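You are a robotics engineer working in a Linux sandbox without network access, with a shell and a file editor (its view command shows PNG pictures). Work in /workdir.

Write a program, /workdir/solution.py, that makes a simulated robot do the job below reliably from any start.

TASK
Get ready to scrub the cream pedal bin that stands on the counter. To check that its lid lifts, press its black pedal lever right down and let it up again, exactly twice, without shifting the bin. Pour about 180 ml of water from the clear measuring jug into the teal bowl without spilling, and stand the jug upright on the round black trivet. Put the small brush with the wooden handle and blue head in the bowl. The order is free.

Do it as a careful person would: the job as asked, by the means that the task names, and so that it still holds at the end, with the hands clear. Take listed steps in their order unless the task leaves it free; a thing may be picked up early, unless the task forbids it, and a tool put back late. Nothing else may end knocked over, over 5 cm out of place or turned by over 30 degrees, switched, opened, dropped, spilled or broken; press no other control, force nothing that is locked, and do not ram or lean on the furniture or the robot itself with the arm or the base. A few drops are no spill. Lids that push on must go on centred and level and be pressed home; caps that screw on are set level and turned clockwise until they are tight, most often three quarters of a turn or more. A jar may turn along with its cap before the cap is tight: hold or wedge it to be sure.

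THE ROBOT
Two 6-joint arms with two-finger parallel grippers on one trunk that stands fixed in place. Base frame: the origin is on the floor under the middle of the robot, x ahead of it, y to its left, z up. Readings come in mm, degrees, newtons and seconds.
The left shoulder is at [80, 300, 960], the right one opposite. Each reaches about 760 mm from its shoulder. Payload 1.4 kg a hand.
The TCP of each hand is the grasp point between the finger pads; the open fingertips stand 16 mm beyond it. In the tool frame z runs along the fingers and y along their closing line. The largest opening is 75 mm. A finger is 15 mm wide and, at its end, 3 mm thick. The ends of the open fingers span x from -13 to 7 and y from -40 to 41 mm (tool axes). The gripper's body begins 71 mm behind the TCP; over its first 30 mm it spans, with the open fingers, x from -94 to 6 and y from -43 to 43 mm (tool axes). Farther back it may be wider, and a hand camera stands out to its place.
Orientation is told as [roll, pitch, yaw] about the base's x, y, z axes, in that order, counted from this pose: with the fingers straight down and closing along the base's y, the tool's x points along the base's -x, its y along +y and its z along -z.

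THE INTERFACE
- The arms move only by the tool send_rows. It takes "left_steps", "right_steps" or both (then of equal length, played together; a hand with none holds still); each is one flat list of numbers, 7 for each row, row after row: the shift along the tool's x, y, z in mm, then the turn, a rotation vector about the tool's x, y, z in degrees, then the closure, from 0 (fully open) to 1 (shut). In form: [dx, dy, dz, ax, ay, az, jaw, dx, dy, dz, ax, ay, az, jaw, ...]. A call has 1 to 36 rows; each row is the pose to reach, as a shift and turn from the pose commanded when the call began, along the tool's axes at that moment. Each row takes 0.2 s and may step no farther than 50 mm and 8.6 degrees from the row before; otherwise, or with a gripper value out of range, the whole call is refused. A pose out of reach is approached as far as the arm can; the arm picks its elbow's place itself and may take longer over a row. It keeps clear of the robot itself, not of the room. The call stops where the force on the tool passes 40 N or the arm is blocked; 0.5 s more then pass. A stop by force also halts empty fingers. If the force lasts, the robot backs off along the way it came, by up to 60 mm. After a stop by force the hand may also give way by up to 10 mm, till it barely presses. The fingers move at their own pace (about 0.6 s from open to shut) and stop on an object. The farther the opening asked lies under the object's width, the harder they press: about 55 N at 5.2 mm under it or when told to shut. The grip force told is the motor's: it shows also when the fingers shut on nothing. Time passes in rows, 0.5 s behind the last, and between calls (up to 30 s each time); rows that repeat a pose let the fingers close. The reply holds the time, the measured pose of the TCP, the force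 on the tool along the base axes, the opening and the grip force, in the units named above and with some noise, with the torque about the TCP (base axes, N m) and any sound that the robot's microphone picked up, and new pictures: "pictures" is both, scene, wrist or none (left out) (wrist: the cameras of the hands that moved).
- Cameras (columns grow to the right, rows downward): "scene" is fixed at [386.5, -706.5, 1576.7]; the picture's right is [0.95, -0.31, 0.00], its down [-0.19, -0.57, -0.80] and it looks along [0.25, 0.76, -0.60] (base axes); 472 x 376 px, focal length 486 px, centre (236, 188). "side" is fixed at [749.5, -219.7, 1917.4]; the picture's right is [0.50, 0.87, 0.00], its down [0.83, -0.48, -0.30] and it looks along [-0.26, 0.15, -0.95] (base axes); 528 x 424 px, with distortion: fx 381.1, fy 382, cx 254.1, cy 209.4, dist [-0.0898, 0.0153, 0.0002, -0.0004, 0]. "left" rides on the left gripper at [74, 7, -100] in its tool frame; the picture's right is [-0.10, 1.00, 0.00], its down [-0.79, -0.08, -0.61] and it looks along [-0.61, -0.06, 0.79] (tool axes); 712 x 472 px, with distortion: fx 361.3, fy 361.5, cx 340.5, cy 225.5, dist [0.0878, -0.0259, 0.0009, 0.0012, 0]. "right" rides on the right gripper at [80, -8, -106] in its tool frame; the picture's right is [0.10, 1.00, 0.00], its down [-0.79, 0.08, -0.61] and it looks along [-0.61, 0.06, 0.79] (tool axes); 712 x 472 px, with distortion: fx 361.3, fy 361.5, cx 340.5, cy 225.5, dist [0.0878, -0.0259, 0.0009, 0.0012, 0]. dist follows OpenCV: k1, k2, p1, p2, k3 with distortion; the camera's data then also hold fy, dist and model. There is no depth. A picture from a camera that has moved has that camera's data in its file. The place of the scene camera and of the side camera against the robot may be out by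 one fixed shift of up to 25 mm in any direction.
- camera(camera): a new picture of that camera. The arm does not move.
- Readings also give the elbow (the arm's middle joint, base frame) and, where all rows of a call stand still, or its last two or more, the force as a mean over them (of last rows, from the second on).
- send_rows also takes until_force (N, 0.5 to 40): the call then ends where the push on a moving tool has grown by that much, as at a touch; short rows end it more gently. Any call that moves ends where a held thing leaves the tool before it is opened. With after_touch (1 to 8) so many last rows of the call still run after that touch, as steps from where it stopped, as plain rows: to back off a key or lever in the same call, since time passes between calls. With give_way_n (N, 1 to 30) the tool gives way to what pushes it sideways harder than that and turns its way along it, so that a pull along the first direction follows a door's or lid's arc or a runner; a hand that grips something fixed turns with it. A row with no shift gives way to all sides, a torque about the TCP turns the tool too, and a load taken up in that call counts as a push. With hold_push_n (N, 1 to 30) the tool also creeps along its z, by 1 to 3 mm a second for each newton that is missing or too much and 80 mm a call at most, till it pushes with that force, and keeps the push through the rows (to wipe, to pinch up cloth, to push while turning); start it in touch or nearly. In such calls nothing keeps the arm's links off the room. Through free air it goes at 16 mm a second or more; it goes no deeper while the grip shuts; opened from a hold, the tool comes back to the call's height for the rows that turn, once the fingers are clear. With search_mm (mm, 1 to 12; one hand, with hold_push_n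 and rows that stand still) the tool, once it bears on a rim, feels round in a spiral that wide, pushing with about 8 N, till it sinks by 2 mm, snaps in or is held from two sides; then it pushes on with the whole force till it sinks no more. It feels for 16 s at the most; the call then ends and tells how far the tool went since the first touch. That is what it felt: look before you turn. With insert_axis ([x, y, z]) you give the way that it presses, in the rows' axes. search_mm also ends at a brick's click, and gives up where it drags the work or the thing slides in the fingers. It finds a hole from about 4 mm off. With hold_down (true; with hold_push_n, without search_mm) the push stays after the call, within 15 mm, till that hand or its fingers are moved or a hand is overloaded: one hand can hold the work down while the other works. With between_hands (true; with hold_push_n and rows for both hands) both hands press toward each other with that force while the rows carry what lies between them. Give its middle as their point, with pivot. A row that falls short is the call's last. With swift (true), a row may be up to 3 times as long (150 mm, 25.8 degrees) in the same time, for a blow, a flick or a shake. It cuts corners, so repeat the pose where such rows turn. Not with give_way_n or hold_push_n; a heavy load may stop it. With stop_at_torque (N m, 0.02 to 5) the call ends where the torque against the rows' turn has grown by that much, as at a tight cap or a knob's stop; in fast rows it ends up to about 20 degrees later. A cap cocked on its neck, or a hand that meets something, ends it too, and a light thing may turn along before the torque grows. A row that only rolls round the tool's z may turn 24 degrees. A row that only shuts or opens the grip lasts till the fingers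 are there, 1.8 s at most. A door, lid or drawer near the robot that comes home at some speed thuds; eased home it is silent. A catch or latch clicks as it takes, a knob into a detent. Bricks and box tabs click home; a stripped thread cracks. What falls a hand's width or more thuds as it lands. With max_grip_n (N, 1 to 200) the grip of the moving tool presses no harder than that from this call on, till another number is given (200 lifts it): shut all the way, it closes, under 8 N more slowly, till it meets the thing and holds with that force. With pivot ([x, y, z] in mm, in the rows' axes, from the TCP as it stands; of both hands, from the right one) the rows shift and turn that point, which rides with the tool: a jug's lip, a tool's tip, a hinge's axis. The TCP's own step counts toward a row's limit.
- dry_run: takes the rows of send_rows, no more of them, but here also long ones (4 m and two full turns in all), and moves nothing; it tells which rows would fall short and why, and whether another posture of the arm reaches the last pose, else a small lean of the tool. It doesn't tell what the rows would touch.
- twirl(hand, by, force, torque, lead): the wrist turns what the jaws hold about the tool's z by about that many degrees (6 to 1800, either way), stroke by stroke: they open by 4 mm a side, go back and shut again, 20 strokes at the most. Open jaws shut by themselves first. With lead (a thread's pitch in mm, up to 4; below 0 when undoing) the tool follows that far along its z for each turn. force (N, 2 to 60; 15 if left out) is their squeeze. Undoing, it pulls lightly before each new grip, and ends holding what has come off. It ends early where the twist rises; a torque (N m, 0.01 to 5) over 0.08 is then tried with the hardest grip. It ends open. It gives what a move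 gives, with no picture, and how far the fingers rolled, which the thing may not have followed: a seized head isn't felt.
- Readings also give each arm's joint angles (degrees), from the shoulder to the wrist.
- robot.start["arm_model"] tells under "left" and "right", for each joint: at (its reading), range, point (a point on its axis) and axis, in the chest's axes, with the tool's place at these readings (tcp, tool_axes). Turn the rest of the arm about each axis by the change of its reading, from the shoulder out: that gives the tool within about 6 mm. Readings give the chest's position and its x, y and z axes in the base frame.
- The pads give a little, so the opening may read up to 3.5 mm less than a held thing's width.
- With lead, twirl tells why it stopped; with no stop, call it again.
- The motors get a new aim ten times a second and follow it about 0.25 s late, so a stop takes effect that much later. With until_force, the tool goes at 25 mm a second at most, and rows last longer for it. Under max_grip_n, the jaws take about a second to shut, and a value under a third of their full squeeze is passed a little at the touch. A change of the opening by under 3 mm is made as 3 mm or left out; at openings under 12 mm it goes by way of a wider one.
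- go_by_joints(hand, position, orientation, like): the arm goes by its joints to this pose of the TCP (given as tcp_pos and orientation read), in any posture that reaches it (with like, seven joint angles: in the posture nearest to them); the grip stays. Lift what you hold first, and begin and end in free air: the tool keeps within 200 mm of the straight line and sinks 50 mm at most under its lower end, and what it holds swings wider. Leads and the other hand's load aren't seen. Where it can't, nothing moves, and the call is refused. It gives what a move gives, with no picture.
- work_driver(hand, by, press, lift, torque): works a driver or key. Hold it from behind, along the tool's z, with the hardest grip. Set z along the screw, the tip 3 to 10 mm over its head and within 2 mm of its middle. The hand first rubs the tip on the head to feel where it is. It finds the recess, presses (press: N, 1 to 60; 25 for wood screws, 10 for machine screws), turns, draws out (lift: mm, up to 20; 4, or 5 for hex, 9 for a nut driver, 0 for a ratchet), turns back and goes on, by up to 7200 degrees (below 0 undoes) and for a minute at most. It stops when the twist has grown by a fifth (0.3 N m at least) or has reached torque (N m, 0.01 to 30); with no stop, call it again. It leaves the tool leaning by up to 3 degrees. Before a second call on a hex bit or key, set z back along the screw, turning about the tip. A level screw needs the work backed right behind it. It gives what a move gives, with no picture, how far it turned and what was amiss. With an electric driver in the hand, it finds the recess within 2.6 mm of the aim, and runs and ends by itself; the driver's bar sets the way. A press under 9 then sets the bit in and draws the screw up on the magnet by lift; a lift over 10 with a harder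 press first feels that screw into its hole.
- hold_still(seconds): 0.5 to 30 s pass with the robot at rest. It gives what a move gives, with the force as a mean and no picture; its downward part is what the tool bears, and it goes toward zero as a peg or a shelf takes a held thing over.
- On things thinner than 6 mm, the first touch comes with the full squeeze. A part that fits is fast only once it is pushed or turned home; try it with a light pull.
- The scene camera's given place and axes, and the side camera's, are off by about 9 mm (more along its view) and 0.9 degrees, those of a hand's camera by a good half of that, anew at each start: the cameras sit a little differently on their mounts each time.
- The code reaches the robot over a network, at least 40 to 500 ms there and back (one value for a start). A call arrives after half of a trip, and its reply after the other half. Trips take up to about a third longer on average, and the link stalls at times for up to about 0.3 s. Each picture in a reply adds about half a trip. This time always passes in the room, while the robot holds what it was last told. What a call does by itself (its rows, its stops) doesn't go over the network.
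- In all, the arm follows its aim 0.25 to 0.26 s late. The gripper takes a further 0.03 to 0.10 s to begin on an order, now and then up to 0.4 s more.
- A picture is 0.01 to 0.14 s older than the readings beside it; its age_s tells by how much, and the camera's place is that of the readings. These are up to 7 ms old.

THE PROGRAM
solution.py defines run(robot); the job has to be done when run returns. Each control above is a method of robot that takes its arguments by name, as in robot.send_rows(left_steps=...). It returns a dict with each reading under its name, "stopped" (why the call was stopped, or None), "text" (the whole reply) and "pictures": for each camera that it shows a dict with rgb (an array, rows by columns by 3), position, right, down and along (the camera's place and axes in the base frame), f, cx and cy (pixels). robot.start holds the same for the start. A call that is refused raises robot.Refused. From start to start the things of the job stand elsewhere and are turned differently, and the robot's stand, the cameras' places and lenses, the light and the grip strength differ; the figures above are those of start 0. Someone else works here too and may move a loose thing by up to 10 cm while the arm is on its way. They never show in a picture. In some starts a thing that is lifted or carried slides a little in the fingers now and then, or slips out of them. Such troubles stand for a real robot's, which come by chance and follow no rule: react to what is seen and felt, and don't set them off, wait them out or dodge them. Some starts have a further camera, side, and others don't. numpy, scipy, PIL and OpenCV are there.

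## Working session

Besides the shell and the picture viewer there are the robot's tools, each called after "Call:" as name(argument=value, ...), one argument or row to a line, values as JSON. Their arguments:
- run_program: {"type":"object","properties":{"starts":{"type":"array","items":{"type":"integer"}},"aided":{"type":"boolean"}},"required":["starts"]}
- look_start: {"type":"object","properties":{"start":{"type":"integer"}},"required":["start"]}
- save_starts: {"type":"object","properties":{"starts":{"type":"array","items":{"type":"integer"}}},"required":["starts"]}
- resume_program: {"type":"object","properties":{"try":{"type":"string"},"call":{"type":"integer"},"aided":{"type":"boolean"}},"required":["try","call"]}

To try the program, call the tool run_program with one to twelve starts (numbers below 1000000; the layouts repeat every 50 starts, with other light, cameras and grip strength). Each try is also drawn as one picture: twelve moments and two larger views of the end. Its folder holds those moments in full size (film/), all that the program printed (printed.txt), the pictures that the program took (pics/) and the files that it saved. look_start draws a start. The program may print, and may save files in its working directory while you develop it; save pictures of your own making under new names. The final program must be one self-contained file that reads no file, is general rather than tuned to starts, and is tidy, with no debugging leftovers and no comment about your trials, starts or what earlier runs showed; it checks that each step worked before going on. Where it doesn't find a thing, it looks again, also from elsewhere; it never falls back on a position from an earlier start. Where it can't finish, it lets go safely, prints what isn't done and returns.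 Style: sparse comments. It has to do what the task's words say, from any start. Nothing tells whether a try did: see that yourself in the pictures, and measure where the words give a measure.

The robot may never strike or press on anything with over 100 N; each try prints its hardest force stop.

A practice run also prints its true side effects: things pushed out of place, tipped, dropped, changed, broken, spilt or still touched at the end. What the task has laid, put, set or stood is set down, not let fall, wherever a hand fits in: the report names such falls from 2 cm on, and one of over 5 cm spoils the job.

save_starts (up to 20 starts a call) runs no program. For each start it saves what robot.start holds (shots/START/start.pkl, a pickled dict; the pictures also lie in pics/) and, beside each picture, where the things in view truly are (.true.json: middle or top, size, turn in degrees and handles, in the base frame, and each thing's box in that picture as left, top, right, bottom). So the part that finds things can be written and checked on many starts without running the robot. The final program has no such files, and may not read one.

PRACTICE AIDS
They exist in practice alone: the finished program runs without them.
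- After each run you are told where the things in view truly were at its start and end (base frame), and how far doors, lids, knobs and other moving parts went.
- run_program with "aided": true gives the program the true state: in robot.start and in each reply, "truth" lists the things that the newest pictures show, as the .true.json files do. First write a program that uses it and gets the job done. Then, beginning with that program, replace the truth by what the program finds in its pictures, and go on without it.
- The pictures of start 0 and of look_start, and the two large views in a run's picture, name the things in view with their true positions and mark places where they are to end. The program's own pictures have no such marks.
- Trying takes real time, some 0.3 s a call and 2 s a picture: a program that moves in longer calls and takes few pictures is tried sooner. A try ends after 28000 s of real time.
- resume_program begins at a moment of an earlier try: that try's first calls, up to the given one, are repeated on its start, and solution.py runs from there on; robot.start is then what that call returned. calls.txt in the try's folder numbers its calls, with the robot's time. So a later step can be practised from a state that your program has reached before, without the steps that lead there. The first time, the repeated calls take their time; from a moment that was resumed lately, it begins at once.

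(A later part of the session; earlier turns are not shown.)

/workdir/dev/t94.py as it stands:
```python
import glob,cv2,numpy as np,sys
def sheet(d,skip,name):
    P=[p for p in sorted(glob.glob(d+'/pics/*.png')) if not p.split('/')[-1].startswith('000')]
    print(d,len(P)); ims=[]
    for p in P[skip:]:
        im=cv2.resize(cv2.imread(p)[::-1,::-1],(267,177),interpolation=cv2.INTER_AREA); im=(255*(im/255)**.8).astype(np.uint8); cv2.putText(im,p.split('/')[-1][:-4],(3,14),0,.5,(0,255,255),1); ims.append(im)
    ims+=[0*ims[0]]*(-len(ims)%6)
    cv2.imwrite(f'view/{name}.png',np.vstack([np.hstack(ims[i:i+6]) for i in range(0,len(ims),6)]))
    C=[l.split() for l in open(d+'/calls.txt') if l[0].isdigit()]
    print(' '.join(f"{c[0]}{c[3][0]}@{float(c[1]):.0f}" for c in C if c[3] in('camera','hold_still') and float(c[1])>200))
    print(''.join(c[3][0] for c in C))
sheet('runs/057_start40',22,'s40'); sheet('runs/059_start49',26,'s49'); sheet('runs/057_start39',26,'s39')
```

View /workdir/runs/069_start742/film.png

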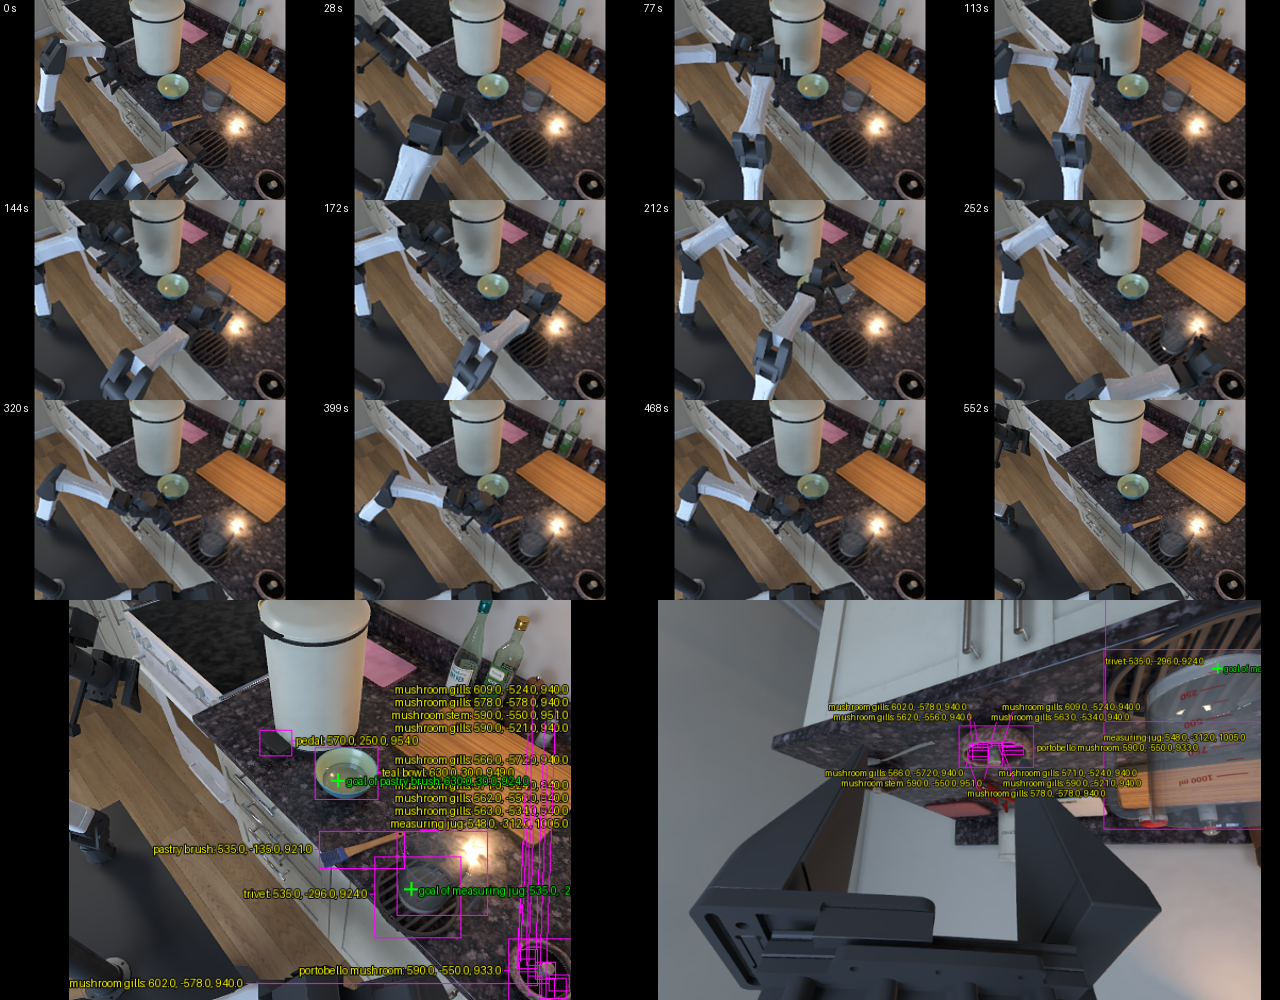

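```bash
cd /workdir && sed -i '$d' dev/t94.py && python -c "
import sys; sys.path.insert(0,'dev')
from t94 import sheet
sheet('runs/069_start742',28,'s742'); sheet('runs/069_start733',16,'s733')"
```

```text
runs/069_start742 74
108c@205 111c@209 128h@228 130h@234 131h@238 135c@252 141c@261 143c@264 144c@268 152c@288 154c@290 156c@295 158c@300 159c@302 160c@303 162c@307 164c@311 175c@329 178c@333 183c@342 185c@345 187c@349 189c@352 193c@360 196c@364 203c@378 205c@381 219c@404 221c@407 223c@413 225c@416 227c@420 229c@423 234c@435 237c@438 242c@448 244c@452 246c@456 248c@459 256c@474 259c@478 264c@487 266c@490 268c@494 270c@498 274c@504 277c@508 282c@517 284c@520 286c@524 288c@527 293c@536 296c@539
ssscscscscscsscscscscscsscscsscsscsssssssssscscscscssscsscsssssgggggggggggcscggggggggcgsscgggggggggggggggggcggcgggggggggggggggghshhssscssssscsccssssssscscscscccscscsssssssssscsscsssscscscscssscsscsssssscscssssssssssssscscscscscscsssscsscsssscscscscssssssscsscsssscscscscssscsscsssscscscscsssscsscsssss
runs/069_start733 45
136c@257 138c@259 156c@279 159c@282 176h@304 178h@311 179h@315 262c@401 268c@412 270c@415 271c@418 280c@438 282c@442 284c@452 286c@456 287c@458 289c@462 291c@466 293c@470 297c@477 300c@481 306c@496 309c@501 311c@503 318c@521 320c@524
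ssscscscscscsscscscscscsscscsscsscsssssssssssscscscscssscsscsssssggggggggggcscgggggggggggggggggggggggggggggggggggggggggggggggggggggggggcgcgggggggggggggggggcggcgggggggggggggggghshhggggggggggggggggggggggggggggggggggggggggggggggggggggggggggggggggggggggggggggggggggcsgggscsccgggssssscscscsccscscscssscsscssssscsscscsssssscscss
```

```bash
cd /workdir && cat dev/parts/5_job.py
```

```text
# ----------------------------------------------------------------- the job

PEDAL_TRAVEL = 26.0
WATERLINE_DOUBT_ML = 30.0


class Job(Scene):
    def __init__(self, robot):
        super().__init__(robot)
        self.presses, self.poured = 0, 0.0

    def ease(self, arm, poses, skip=(), opening=None, floor=COUNTER):
        """How comfortably the hand passes through each row of poses; below zero it cannot."""
        q = arm.solve(poses)
        return np.minimum(2 * joint_room(q), self.room(arm.balls(q, opening), skip, floor)).min(-1)

    def approach(self, arm, thing, stations):
        """Go through poses given in a thing's frame, checking at each that it is still there."""
        self.make_way(arm, arm.solve(thing.T @ stations))
        self.travel(arm, arm.solve(thing.T @ stations[0]))
        for station in stations:
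            arm.move(thing.T @ station, mm=12)
            arm.settle()
            arm.way_out.insert(0, arm.goal)
            view = self.look(arm)
            seen = self.confirm(thing, view)
            thing.views = thing.views[-1:] + [view] if thing.shift(seen, thing.T) < 6 else [view]
            thing.T = thing.refine(thing.views, seen)[0]
            note("approach", thing.name, thing.T)

    def take(self, arm, thing, stations, opening):
        """Grip a thing at the last of the stations."""
        arm.opening, grasp = OPEN, stations[-1]
        self.approach(arm, thing, stations[:-1])
        arm.grip(opening)
        arm.move(pose(6 * Z) @ thing.T @ grasp, mm=6)
        arm.settle()
        arm.move(thing.T @ grasp, mm=1.5)
        arm.grip(0)
        note("gripped", thing.name, arm.width, inv(thing.T) @ arm.T)
        if not thing.widths[0] < arm.width < thing.widths[1]:
            arm.grip(opening)
            raise Trouble(f"the fingers missed the {thing.name}")
        arm.hold = arm.first_hold = slide(inv(arm.T) @ thing.T @ grasp) @ inv(grasp) @ thing.seat(grasp)
        arm.held, arm.rest, thing.handled = thing, (arm.goal @ arm.hold)[2, 3], True
        arm.way_out, arm.release = [], (opening, inv(grasp) @ stations[-2::-1])

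    def check_hold(self, arm):
        """See how the held thing lies in the fingers; tell whether it has slid."""
        hold = arm.held.in_hand(arm.adopt(arm.picture()), arm.T, arm.first_hold, arm.hold)
        if hold is not None:
            note("SLID")
            arm.hold = hold
        return hold is not None

    def bring(self, arm, T):
        """Carry the held thing to the pose T."""
        arm.settle(4, 2)
        self.travel(arm, arm.solve(T @ inv(arm.hold)))
        if self.check_hold(arm):
            arm.move(T @ inv(arm.hold), mm=8)
        arm.settle()

    def put(self, arm, T):
        """Lower the held thing to the pose T and let go of it."""
        hand, (opening, way_out) = T @ inv(arm.hold), arm.release
        arm.rest, way_out = T[2, 3], pose((hand - arm.goal)[:3, 3]) @ arm.goal @ way_out
        self.make_way(arm, arm.solve(np.array([hand, *way_out])))
        arm.move(pose(15 * Z) @ hand, mm=5, degrees=2)
        arm.settle()
        arm.move(pose(-2 * Z) @ hand, mm=1.2)
        note("put", arm.held.name, T, arm.T @ arm.hold)
        arm.held.T, arm.held, arm.way_out = T, None, list(way_out)
        arm.grip(arm.width + 8)
        arm.grip(opening)
        arm.back_out()

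    def put_back(self, arm):
        self.bring(arm, pose(30 * Z) @ arm.held.T)
        self.put(arm, arm.held.T)

    def try_pedal(self):
        self.find(self.bin)
        touch = tool(Bin.PEDAL, 0, 55) @ pose(-FINGERTIP)
        stations = pose([(-55, 0, 55), (-3, 0, 18)]) @ touch
        arm = max(self.arms, key=lambda arm: joint_room(arm.solve(self.bin.T @ touch)))
        arm.opening = 0
        self.approach(arm, self.bin, stations)
        while self.presses < 2:
            self.press(arm, self.bin.T @ touch)
        arm.back_out()

    def press(self, arm, touch):
        """Bear the pedal right down, harder if need be, then ease it up."""
        now = np.zeros(2)

        def bear(*stages):
            """Go through stages of (depth, newtons, rows) in one call; tell the depth reached."""
            nonlocal now
            rows = []
            for *stage, count in stages:
                rows, now = rows + list(np.linspace(now, stage, count + 1)[1:]), stage
            depths, newtons = np.transpose(rows)
            arm.play(arm.solve(pose(vec(0, 0, -depths)) @ touch), newtons)
            note("bear", now, carry(arm.T, FINGERTIP) - carry(touch, FINGERTIP), pedal(arm))
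            return (carry(touch, FINGERTIP) - carry(arm.T, FINGERTIP))[2]

        arm.move(pose(8 * Z) @ touch, mm=6)
        arm.settle()
        top = depth = bear((0, 0, 3), (1, 4, 4))
        if abs(top) > 9:
            raise Trouble("the pedal is not where it was seen")
        bottom = top + PEDAL_TRAVEL
        self.presses += 1
        for newtons in (21, 25, 29):
            depth = bear((depth + 3, 13, 5), (bottom + 6, newtons, 15), (bottom + 6, newtons, 4), (bottom, 4, 8))
            if depth > bottom - 1:
                break
        bear((bottom - 2, 0, 3), (top, 0, 24), (top - 12, 0, 4))
        if depth < bottom - 6:
            self.presses -= 1
            raise Trouble("the pedal did not go down")

    def pouring(self, spot, tilts):
        """The poses of the jug as it tips toward a spot, which is a pose taken from the bowl's place."""
        back = np.interp(tilts, (0, 45, 60, 90), (95, 25, 14, 10))
        height = np.interp(tilts, (0, 30, 45, 60, 70, 80, 95), (185, 155, 129, 106, 94, 87, 85))
        lip = pose(vec(-back, 0, height), vec(0, tilts, 0))
        return pose(self.bowl.place) @ spot[..., None, :, :] @ lip @ pose(-Jug.LIP)

    def pouring_spot(self, arm, hold):
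        """The best spot to pour toward and its ease; it lies short of the middle of a far bowl."""
        yaw, short = grid(np.arange(-180, 180, 10), (0, 12, 22, 30)).T
        spots = pose(short[:, None] * unit((arm.base - self.bowl.place) * vec(1, 1, 0)), vec(0, 0, yaw))
        poses = self.pouring(spots, np.arange(0, 91, 15))
        jug_room = self.room(carry_balls(poses, Jug.skin), [self.jug, self.bowl, self.trivet, self.brush], 0)
        ease = np.minimum(self.ease(arm, poses @ inv(hold), [self.jug, self.bowl], 10, 0), jug_room.min(-1))
        overhang = np.maximum(0, self.edge + Jug.FOOTING - poses[:, 0, 0, 3])
        best = (np.minimum(ease, 10 + 0.2 * ease) - 0.4 * short - 0.1 * overhang).argmax()
        return spots[best], ease[best]

    def jug_grasp(self):
        """The arm and the stations for a grasp across the handle; a flatter hand reaches farther."""
        options = []
        for lean, side in grid((68, 73, 78), (1, -1)):
            heights = vec(121, 86, 81) + 1.2 * (lean - 68)
            stations = tool(vec(-96, -side * vec(119, 64, 9), heights), 90 * side, lean)
            for arm in self.arms:
                ease = self.ease(arm, self.jug.T @ stations, [self.jug], 40) + 10
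                if self.bowl.T is not None:
                    ease = min(ease, self.pouring_spot(arm, inv(stations[-1]))[1])
                if ease >= 0:
                    reach_to_spare = joint_room(arm.solve(pose((6, 0, 6)) @ self.jug.T @ stations[-1])) > 0
                    options.append((min(ease, 14 + 0.05 * ease) - 0.4 * lean + 20 * reach_to_spare, arm, stations))
                    note("take_jug", arm.hand, lean, side, ease, options[-1][0])
        if not options:
            raise Trouble("no arm can both take the jug and pour with it")
        return max(options, key=lambda option: option[0])[1:]

    def take_jug(self):
        jug = self.jug
        self.find(jug)
        if jug.ml is None:
            jug.ml = jug.water({*self.known, *jug.views})
        if jug.ml is None:
            raise Trouble("the water in the jug is not to be seen")
        arm, stations = self.jug_grasp()
        self.take(arm, jug, stations, 40)
        toward_robot = unit((arm.base - jug.place) * vec(1, 1, 0))
        arm.move(*pose([*grid(0, 0, np.linspace(1, 10, 9)), 40 * Z + 15 * toward_robot]) @ arm.goal, mm=5)
        self.check_hold(arm)
        return arm

    def mind_grip(self, arm):
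        """A jug that has slid toward the top of its handle is set down, to be taken anew."""
        if (inv(arm.hold) - inv(arm.first_hold))[2, 3] > 14:
            self.put_back(arm)
            raise Trouble("the jug keeps sliding in the fingers")

    def pour(self):
        """Tip the jug to the tilt at which it keeps just the rest, while the free hand watches the bowl."""
        jug, bowl = self.jug, self.bowl
        if self.poured > POUR_ML - 10:
            return
        self.find(bowl)
        arm = self.holder(jug) or self.take_jug()
        self.mind_grip(arm)
        spot, ease = self.pouring_spot(arm, arm.hold)
        note("pour", spot, ease)
        if ease < 0:
            raise Trouble("the bowl is out of reach")

        def hands(start, end, step):
            return self.pouring(spot, np.linspace(start, end, int(abs(end - start) / step) + 2)) @ inv(arm.hold)

        def tilt_keeping(ml):
            return np.interp(ml, KEPT[::-1], TILTS[::-1])

        def watch_bowl():
            sweep, T = arm.solve(hands(0, 90, 17)), bowl.T
            with suppress(NoVantage):
                T = self.confirm(bowl, self.look_at(bowl, T, keep_off=arm.balls(sweep).reshape(-1, 4)))
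            self.make_way(arm, sweep)
            return T

        bowl.T = watch_bowl()
        self.bring(arm, self.pouring(spot, [0])[0])
        self.mind_grip(arm)
        watch_bowl()
        ready = tilt_keeping(jug.ml) - 10
        arm.way_out = list(hands(ready, 0, 4))
        arm.move(*hands(0, ready, 3), mm=12)
        if self.check_hold(arm):
            arm.move(*hands(ready, ready, 1), mm=4)
        arm.settle(3, 1)
        watch_bowl()
        tilt, lag = ready, 0.0
        for short in (25, 0, 0, 0):
            missing = POUR_ML - self.poured
            if missing > short + 4:
                start, tilt = tilt, tilt_keeping(jug.ml - missing + short) + lag
                arm.way_out = list(hands(tilt, 0, 2))
                arm.move(*hands(start, tilt, 0.4))
                arm.wait(3.5)
                lag = tilt - tilt_of(arm.T @ arm.hold)
                portion = max(0, jug.ml - np.interp(tilt - lag, TILTS, KEPT))
                self.poured, jug.ml = self.poured + portion, jug.ml - portion
                note("tilt", "jug", arm.T @ arm.hold, arm.goal @ arm.hold, self.poured, jug.ml)
        arm.wait(3.5)
        arm.back_out()
        if self.poured < POUR_ML - 10:
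            raise Trouble(f"only {self.poured:.0f} ml came out")

    def check_water(self):
        """Check the reckoned ml by the bowl's waterline, and pour again if they are clearly short."""
        for _ in range(3):
            self.find(self.bowl)
            level = self.bowl.water(self.bowl.views)
            if level is None:
                raise Trouble("no water shows in the bowl")
            if abs(level - self.poured) > WATERLINE_DOUBT_ML:
                self.poured = level
            if self.poured > POUR_ML - 20:
                break
            self.pour()
            self.stand_jug()
        if abs(self.poured - POUR_ML) > 20:
            raise Trouble(f"the bowl holds about {level:.0f} ml")
        print(f"About {self.poured:.0f} ml are poured; the bowl's waterline reads {level:.0f} ml.")

    def stand_jug(self):
        jug, trivet = self.jug, self.trivet
        arm = self.holder(jug) or self.take_jug()
        if trivet.T is None:
            self.find(trivet)

        # The trivet may overhang the counter's edge, so the weight goes just beyond its middle.
        x, y, yaw = grid(9, (-7, 0, 7), np.arange(-180, 180, 10)).T
        goals = standing(x, y, yaw, Trivet.TOP)
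        poses = pose([trivet.place * vec(1, 1, 0) + lift * Z for lift in (0, 35)]) @ goals[:, None]
        hands = np.concatenate([poses @ inv(arm.hold), poses[:, :1] @ inv(arm.hold) @ arm.release[1]], 1)
        merit = np.minimum(self.ease(arm, hands, [trivet, self.brush], floor=0), 30) - 0.4 * abs(y)
        merit -= 0.03 * abs(wrap(yaw - heading((arm.T @ arm.hold)[:, 0])))
        if self.brush.T is not None:
            fist = balls(carry(self.brush.T, grid((-200, -135), 0, (50, 100, 150))), 50)
            merit += 0.5 * np.minimum(gaps(carry_balls(poses[:, 0], Jug.skin), fist).min(1), 40)
        goal = goals[merit.argmax()]
        note("stand", goal, merit.max())
        self.bring(arm, poses[merit.argmax(), 1])
        expected = trivet.place
        self.find(trivet)
        if norm(trivet.place - expected) > 18:
            raise Trouble("the trivet is no longer where it was")
        self.check_hold(arm)
        self.put(arm, pose(trivet.place * vec(1, 1, 0)) @ goal)
        jug.floor = Trivet.TOP
        self.find(jug)
        note("left in jug", jug.water(jug.views), jug.ml)
        if norm((jug.place - trivet.place)[:2]) > 32 or tilt_of(jug.T) > 4:
            raise Trouble("the jug does not stand upright on the trivet's middle")

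    def brush_ease(self, arm, poses, skip=(), opening=45):
        """Like ease, but the fingers may touch the counter, and the camera may dip in front of it."""
        body = carry_balls(poses, HAND_BALLS)
        from_counter = np.maximum(body[..., 2] - COUNTER, self.edge - body[..., 0]) - body[..., 3]
        body_room = np.minimum(from_counter.min(-1), self.room(body, [self.brush], 0)).min(-1)
        return np.minimum(self.ease(arm, poses, [self.brush, *skip], opening, 0), body_room)

    def laying(self, arm, hold):
        """The best poses for laying the brush, and their ease; it dips less into a far bowl.

        It lies level over the bowl, then with its tip low on the far side and its handle on the rim.
        """
        yaw, dip = grid(np.arange(-180, 180, 10), (19.3, 14, 9)).T
        dips = dip[:, None] * vec(0, 1, 1)
        tips = pose(vec((50, 47, 47), 0, vec(96, 82.6, 67.6) - 124.4 * sin(dips) / cos(dips)), vec(0, dips, 0))
        poses = standing(*self.bowl.place[:2], yaw[:, None]) @ tips @ pose(-Brush.TIP)
        ease = self.brush_ease(arm, poses @ inv(hold), [self.bowl])
        ease = np.where(dip < dip.max(), np.minimum(ease, dip - 7 + 0.1 * ease), ease)
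        return poses[ease.argmax()], ease.max()

    def brush_grasp(self):
        """The arm, the stations and the opening for a grasp; in a tight spot the hand opens less and leans aside."""
        roll = heading(self.brush.T[2, [2, 1]])
        for opening, asides, least in ((45, 0, 0), (30, (0, -12, 12), -4)):
            options = []
            for along, yaw, lean, aside in grid((-162, -150, -135, -115, -90, -65), (0, 180), range(0, 61, 5), asides):
                grasp = tool((along, 0, -2), yaw, lean) @ pose(-FINGERTIP)
                way = pose(grid(0, 0, (35, 15, 0))) @ grasp @ pose(grid(0, 0, (-45, -15, 0)))
                stations = Brush.rolled(aside - roll) @ way
                for arm in self.arms:
                    ease = self.brush_ease(arm, self.brush.T @ stations, opening=opening)
                    if ease >= least:
                        ease = min(ease, self.laying(arm, inv(grasp))[1])
                    if ease >= least:
                        merit = min(ease, 22) - 0.15 * lean - 0.006 * (along + 128) ** 2 - 0.5 * abs(aside)
                        options.append((merit, arm, stations, opening))
            if options:
                return max(options, key=lambda option: option[0])[1:]
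        raise Trouble("the brush is out of reach")

    def take_brush(self):
        arm, stations, opening = self.brush_grasp()
        note("take_brush", arm.hand, opening, self.brush_ease(arm, self.brush.T @ stations, opening=opening), carry(stations[-1], FINGERTIP)[0], 180 - tilt_of(stations[-1]), stations[-1][2, 1])
        self.take(arm, self.brush, stations, opening)

        # The head may lie under the bowl's rim, so it swings out as it rises.
        x, y, swing = grid((-30, -15, 0, 15, 30), (-30, -15, 0, 15, 30), (-14, -7, 0, 7, 14)).T[..., None]
        share, pivot = vec(0.3, 0.7, 1, 1), arm.goal[:3, 3]
        lifts = pose(vec(x * share, y * share, (10, 25, 50, 95)), vec(0, 0, swing * share))
        hands = pose(pivot) @ lifts @ pose(-pivot) @ arm.goal
        from_bowl = self.bowl.gaps(carry_balls(hands @ arm.hold, Brush.skin)).min((1, 2))
        merit = np.minimum(np.minimum(self.brush_ease(arm, hands, [self.bowl]), from_bowl), 14)
        arm.move(*hands[(merit - 0.03 * norm(np.c_[x, y, swing], axis=1)).argmax()], mm=6, degrees=2)
        note("lift", merit.max())
        self.brush.T = pose(-95 * Z) @ arm.goal @ arm.hold
        self.check_hold(arm)
        return arm

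    def brush_in_bowl(self):
        self.find(self.brush)
        low_end = min(carry(self.brush.T, Brush.marks), key=lambda mark: mark[2])
        note("in bowl", "brush", self.brush.T, low_end - self.bowl.place)
        return tilt_of(self.brush.T) > 8 and norm(low_end - self.bowl.place - 20 * Z) < 65

    def lay_brush(self):
        brush, bowl = self.brush, self.bowl
        self.find(bowl)
        if not self.holder(brush) and self.brush_in_bowl():
            return
        arm = self.holder(brush) or self.take_brush()
        poses, ease = self.laying(arm, arm.hold)
        note("lay", poses[-1], ease)
        if ease < -4:
            self.put_back(arm)
            raise Trouble("the bowl is out of reach")
        self.bring(arm, poses[0])
        expected, bowl.T = bowl.place, self.confirm(bowl, self.look(arm))
        self.put(arm, pose((bowl.place - expected) * vec(1, 1, 0)) @ poses[-1])
        if not self.brush_in_bowl():
            raise Trouble("the brush has not stayed in the bowl")

    def recover(self):
        """After a trouble: forget what has slipped away, and get the hands into free air."""
        for arm in self.arms:
            with suppress(Trouble):
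                arm.stay(3)
            if arm.held and arm.width < arm.held.widths[0]:
                thing, (opening, way_out) = arm.held, arm.release
                T = arm.T @ arm.hold
                thing.T, thing.floor, thing.lost = standing(*T[:2, 3], heading(T[:, 0])), COUNTER, True
                arm.held, arm.opening, arm.aim, arm.way_out = None, opening, arm.q, list(arm.T @ way_out)
            with suppress(Trouble):
                arm.back_out()

    def finish(self):
        for arm in self.arms:
            if arm.held:
                self.put_back(arm)
        for arm in self.arms:
            self.park(arm)

    def attempt(self, step, name):
        for _ in range(6):
            try:
                note("STEP", name)
                step()
                return True
            except (Trouble, self.robot.Refused, ValueError, cv2.error) as trouble:
                reason = trouble
                note("TROUBLE", trouble)
                self.recover()
        print(f"Not done: {name} ({reason})")
        return False


def run(robot):
    job = Job(robot)
    if job.attempt(job.survey, "any of the job"):
        job.attempt(job.try_pedal, "pressing the pedal twice")
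        job.attempt(job.pour, "pouring 180 ml into the bowl")
        job.attempt(job.stand_jug, "standing the jug on the trivet")
        job.attempt(job.check_water, "getting the bowl's level to 180 ml")
        job.attempt(job.lay_brush, "putting the brush in the bowl")
    job.attempt(job.finish, "clearing the hands")
```

```bash
cd /workdir && cat dev/parts/4_scene.py
```

```text
# --------------------------------------------------- looking and moving about

# Place, yaw, lean and roll of the left hand, short of the counter; the right hand mirrors them.
SURVEY = (((290, 300, 1100), 0, 25, 0), ((280, 330, 1050), -20, 36, 15), ((280, 190, 1140), -8, 33, -15),
          ((290, 90, 1080), 18, 36, 0), ((280, 0, 1080), -15, 31, -20))
PARKED = vec(35, -20, 80, 85, 0, 0)
MAST = (0, 0, 35, 2000)
WORKTOP = grid(np.arange(300, 860, 9), np.arange(-520, 560, 9))


def spots_near(T, radius):
    """The spots of the worktop around the one that lies nearest to the pose T."""
    nearest = WORKTOP[norm(WORKTOP - T[:2, 3], axis=1).argmin()]
    return WORKTOP[norm(WORKTOP - nearest, axis=1) < radius]


def outside(centres, solids):
    """How far points lie from the nearest of the upright cylinders (x, y, radius, top)."""
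    (x, y, z), least = np.moveaxis(centres, -1, 0), np.full(centres.shape[:-1], 1e3)
    for at_x, at_y, radius, top in solids:
        beside, above = np.sqrt((x - at_x) ** 2 + (y - at_y) ** 2) - radius, z - top
        distance = np.where((beside > 0) & (above > 0), np.sqrt(beside ** 2 + above ** 2), np.maximum(beside, above))
        least = np.minimum(least, distance)
    return least


def gaps(mine, theirs):
    """How far each of the balls mine lies from the nearest of theirs."""
    parts = np.array_split(mine.reshape(-1, 4), mine.size // 4000 + 1)
    nearest = [(cdist(part[:, :3], theirs[:, :3]) - theirs[:, 3]).min(1) - part[:, 3] for part in parts]
    return np.concatenate(nearest).reshape(mine.shape[:-1])


class Scene:
    """The arms, and what is known of the things around them."""

    def __init__(self, robot):
        self.robot = robot
        self.arms = [Arm(robot, hand) for hand in BASES]
        self.things = self.bin, self.bowl, self.trivet, self.brush, self.jug = Bin(), Bowl(), Trivet(), Brush(), Jug()
        self.known, self.edge = [], 0.0
        self.random = np.random.default_rng(0)

    def other(self, arm):
        return self.arms[arm is self.arms[0]]

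    def holder(self, thing):
        return next((arm for arm in self.arms if arm.held is thing), None)

    def solids(self, skip=()):
        """Cylinders that cover the robot's mast and the things, with a wide berth for those that have moved."""
        skip = [*skip] + [arm.held for arm in self.arms]
        return [(*top[:2], radius + 80 * thing.lost, top[2])
                for thing in self.things if thing.T is not None and thing not in skip
                for x, y, radius, height in thing.solids for top in [carry(thing.T, (x, y, height))]] + [MAST]

    def bulk(self, arm):
        """Balls that cover an arm as it stands, with what it holds."""
        cover = arm.balls(arm.q)
        if arm.held is self.jug:
            cover = np.r_[cover[cover[:, 3] > 1], carry_balls(arm.T @ arm.hold, balls(grid(0, 0, (30, 72, 115)), 66))]
        return cover

    def room(self, cover, skip=(), floor=COUNTER):
        """The least gap between each set of balls and the counter or the things on it."""
        return (np.minimum(outside(cover[..., :3], self.solids(skip)), cover[..., 2] - floor) - cover[..., 3]).min(-1)

    def clearance(self, arm, q, floor=COUNTER):
        cover = arm.balls(q)
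        return np.minimum(self.room(cover, floor=floor), gaps(cover, self.bulk(self.other(arm))).min(-1) - 16)

    def route(self, arm, goal):
        """A clear way to the joint angles goal, or None; a held thing goes along straight lines."""
        def way_by(stops, pace):
            if arm.held:
                return arm.solve(through(list(forward(arm.base, np.array(stops))), 12 * pace, 3 * pace))
            stride = pace * vec(4.3, 4.3, 5, 6, 6, 6)
            return np.concatenate([np.linspace(a, b, int(abs((b - a) / stride).max()) + 2)[1:]
                                   for a, b in zip(stops, stops[1:])])

        ends = np.array([arm.aim, goal])
        end_places, end_room = forward(arm.base, ends)[:, :3, 3], self.clearance(arm, ends)

        def over_counter(way):
            """The jug keeps away from the edge, unless that leaves no way."""
            if arm.held is not self.jug or step > 300:
                return True
            first, last, *ahead = (forward(arm.base, np.r_[ends, way]) @ arm.hold)[:, 0, 3]
            return min(ahead) > min(first - 3, last - 3, self.edge + Jug.FOOTING)

        def clear(way):
            from_ends = cdist(forward(arm.base, way)[:, :3, 3], end_places)
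            wanted = np.minimum((end_room - 4 + 0.1 * from_ends).min(1), 18 if arm.held else 25)
            in_range = joint_room(way).min() > min(0, joint_room(ends).min()) - 2
            return in_range and over_counter(way) and (self.clearance(arm, way) > wanted).all()

        def joins(a, b):
            return clear(way_by([a, b], 3)) and clear(way_by([a, b], 0.7))

        # Branches grow from both ends, mostly upward and back, until two of them join.
        trees = [[[end]] for end in ends]
        for step in range(600):
            tree, others = trees[step % 2], trees[1 - step % 2]
            if step:
                branch = tree[self.random.integers(len(tree))]
                onward = [branch[-1], *way_by([branch[-1], others[0][0]], 1)]
                near = forward(arm.base, onward[int(self.random.random() ** 2 * len(onward))])
                via = arm.solve(pose(self.random.normal((-15, 0, 25), 35) * self.random.uniform(0.3, 1.6)) @ near)
                via = via if arm.held else via.clip(LOWEST, HIGHEST)
                if joint_room(via) < 0 or not joins(branch[-1], via):
                    continue
                tree.append(branch + [via])
            for other in (others[0], min(others, key=lambda other: norm(other[-1] - tree[-1][-1]))):
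                if joins(tree[-1][-1], other[-1]):
                    note("route", arm.hand, step, end_room, len(tree[-1] + other))
                    return way_by((tree[-1] + other[::-1])[::-1 if step % 2 else 1], 1)
        return None

    def travel(self, arm, goal):
        self.make_way(arm, goal)
        way = self.route(arm, goal)
        if way is None and self.park(self.other(arm)):
            way = self.route(arm, goal)
        if way is None:
            raise Trouble(f"the {arm.hand} arm finds no clear way")
        arm.play(way)

    def park(self, arm):
        way = None if arm.held else self.route(arm, PARKED * vec(arm.side, 1, 1, 1, 1, 1))
        if way is not None:
            arm.play(way)
        return way is not None

    def make_way(self, arm, way):
        if gaps(arm.balls(way), self.bulk(self.other(arm))).min() < 46 and not self.park(self.other(arm)):
            raise Trouble("the arms are in each other's way")

    def look(self, arm):
        """A new view from where the arm stands, without the other arm and anchored to the earlier views."""
        view, other = arm.adopt(arm.picture()), self.other(arm)
        for *centre, radius in other.balls(other.q):
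            if radius > 6 and carry(inv(view.T), centre)[2] > radius:
                view.hide(centre + radius * unit(grid(*[(-1, 0, 1)] * 3)))
        if relocate(view, self.known):
            self.known.append(view)
        return view

    def look_at(self, thing, T, earlier=(), keep_off=None):
        """Take a free hand to a good new view of a thing that is thought to have the pose T."""
        marks, (distance, elevation) = carry(T, thing.marks), thing.vantage
        yaw, down, far, raised = grid(np.arange(-90, 91, 10), np.arange(14, 50, 7),
                                      (0.9, 1.1, 1.35, 1.7, 2.1), (-6, 6, 17)).T
        eyes = marks.mean(0) - distance * far[:, None] * vec(cos(down) * cos(yaw), cos(down) * sin(yaw), -sin(down))
        merit = -0.6 * abs(np.log(far)) - abs(down - elevation) / 70
        for view in earlier:
            merit -= 0.7 * np.exp(-(norm(eyes - view.eye, axis=1) / 110) ** 2)
        options = []
        for arm in (arm for arm in self.arms if not arm.held):
            poses = tool(0 * eyes, yaw, 52.4 - down + raised)
            poses[:, :3, 3] = eyes - (poses @ arm.mount)[:, :3, 3]
            q = arm.solve(poses)
            able = np.flatnonzero(joint_room(q) > 2)
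            able = able[self.clearance(arm, q[able], COUNTER + 35) > 32]
            if not len(able):
                continue
            sights = marks + np.linspace(0.03, 0.8, 10)[:, None, None, None] * (eyes[able, None] - marks)
            clear = outside(sights, self.solids([thing])) > 0
            clear &= gaps(balls(sights, 0), self.bulk(self.other(arm))) > 0
            shown = clear.all(0) * sample(arm.blank.free, arm.blank.project(marks, poses[able] @ arm.mount))
            total = merit[able] + 1.5 * shown.mean(1) - abs(q[able] - arm.aim).max(1) / 500
            if keep_off is not None:
                total -= gaps(arm.balls(q[able]), keep_off).min(1) < 52
            options.append((total.max(), arm, q[able[total.argmax()]]))
        if not options:
            raise NoVantage(f"no hand can look at the {thing.name}")
        _, arm, goal = max(options, key=lambda option: option[0])
        note("look_at", thing.name, arm.hand, _)
        if abs(goal - arm.aim).max() > 2:
            arm.opening = OPEN
            self.travel(arm, goal)
        return self.look(arm)

    def survey(self):
        """Raise the hands, calibrate them on views of the counter and find the things roughly."""
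        rounds = {arm: [tool(place * vec(1, arm.side, 1), yaw * arm.side, lean, roll * arm.side)
                        for place, yaw, lean, roll in SURVEY] for arm in self.arms}
        for arm, poses in rounds.items():
            arm.move(pose((-10, 0, max(0, COUNTER + 55 - arm.T[2, 3]))) @ arm.T, poses[0])
        self.known = []
        for arm, poses in rounds.items():
            views = []
            for T in poses:
                arm.move(T)
                views.append(arm.picture())
            arm.move(poses[0])
            arm.mount, arm.blank = fit_mount(arm.hand, views, arm.given_mount), views[0]
            self.known += map(arm.adopt, views)
        self.edge = calibrate(self.arms, self.known)
        doubtful = []
        for thing in self.things:
            T, score = thing.search(self.known, WORKTOP)
            note("survey", thing.name, T, score)
            thing.T = T if score > 0.7 * thing.enough else None
            if score < thing.enough:
                doubtful.append(thing)
        for thing in doubtful:
            with suppress(Trouble):
                self.find(thing)

    def find(self, thing):
        """Look where a thing is now: first where it was, then ever more widely and from elsewhere."""
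        views, around = [], standing(*WORKTOP.mean(0)) if thing.T is None else thing.T
        for attempt in range(5):
            aside = pose(self.random.normal(0, 45 * max(0, attempt - 1), 3) * vec(0.5, 1, 0))
            for _ in range(2):
                views.append(self.look_at(thing, aside @ around, views))
            spots = spots_near(around, 150) if attempt < 2 and thing.T is not None else WORKTOP
            T, score = thing.search(views[-4:], spots)
            if thing.handled and score < thing.enough + 0.08:
                leaning = thing.search(views[-4:], spots_near(around, 70), True)
                note("leaning", thing.name, *leaning, score)
                if thing is self.brush and norm(around[:3, 3] - self.bowl.place) < 200:
                    leaning = best_fit([leaning, thing.search_bowl(views[-4:], self.bowl)])
                    note("on bowl", thing.name, *leaning, score)
                T, score = leaning if leaning[1] > score + 0.05 else (T, score)
            note("find", thing.name, T, score, thing.evidence(views[-4:], T, 0.7))
            thing.lost = score < thing.enough
            if not thing.lost:
                moved = thing.shift(T, around) > 16
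                thing.T, thing.views, around = T, views[-4:], T
                if not moved or attempt == 4:
                    return
        raise Trouble(f"the {thing.name} is not to be seen")

    def confirm(self, thing, view):
        """Check in a new view that a thing has stayed put; gives its pose by that view."""
        T, score = thing.refine([view], thing.T)
        note("confirm", thing.name, T, score, thing.shift(T, thing.T), thing.evidence([view], T, 0.7))
        if score < thing.enough:
            # Seen through the held jug, a thing shows only faintly.
            stayed = score + 0.04 if self.holder(self.jug) else thing.evidence([view], thing.T, 0.7).mean()
            T, score = thing.search([view], spots_near(thing.T, 130))
            note("confirm", thing.name, T, score, thing.shift(T, thing.T), "WIDE")
            if stayed > max(score - 0.05, 0.6 * thing.enough):
                return thing.T
        if score > 0.5 * thing.enough and thing.shift(T, thing.T) < 18:
            return T
        thing.lost = True
        raise Trouble(f"the {thing.name} is no longer where it was")
```

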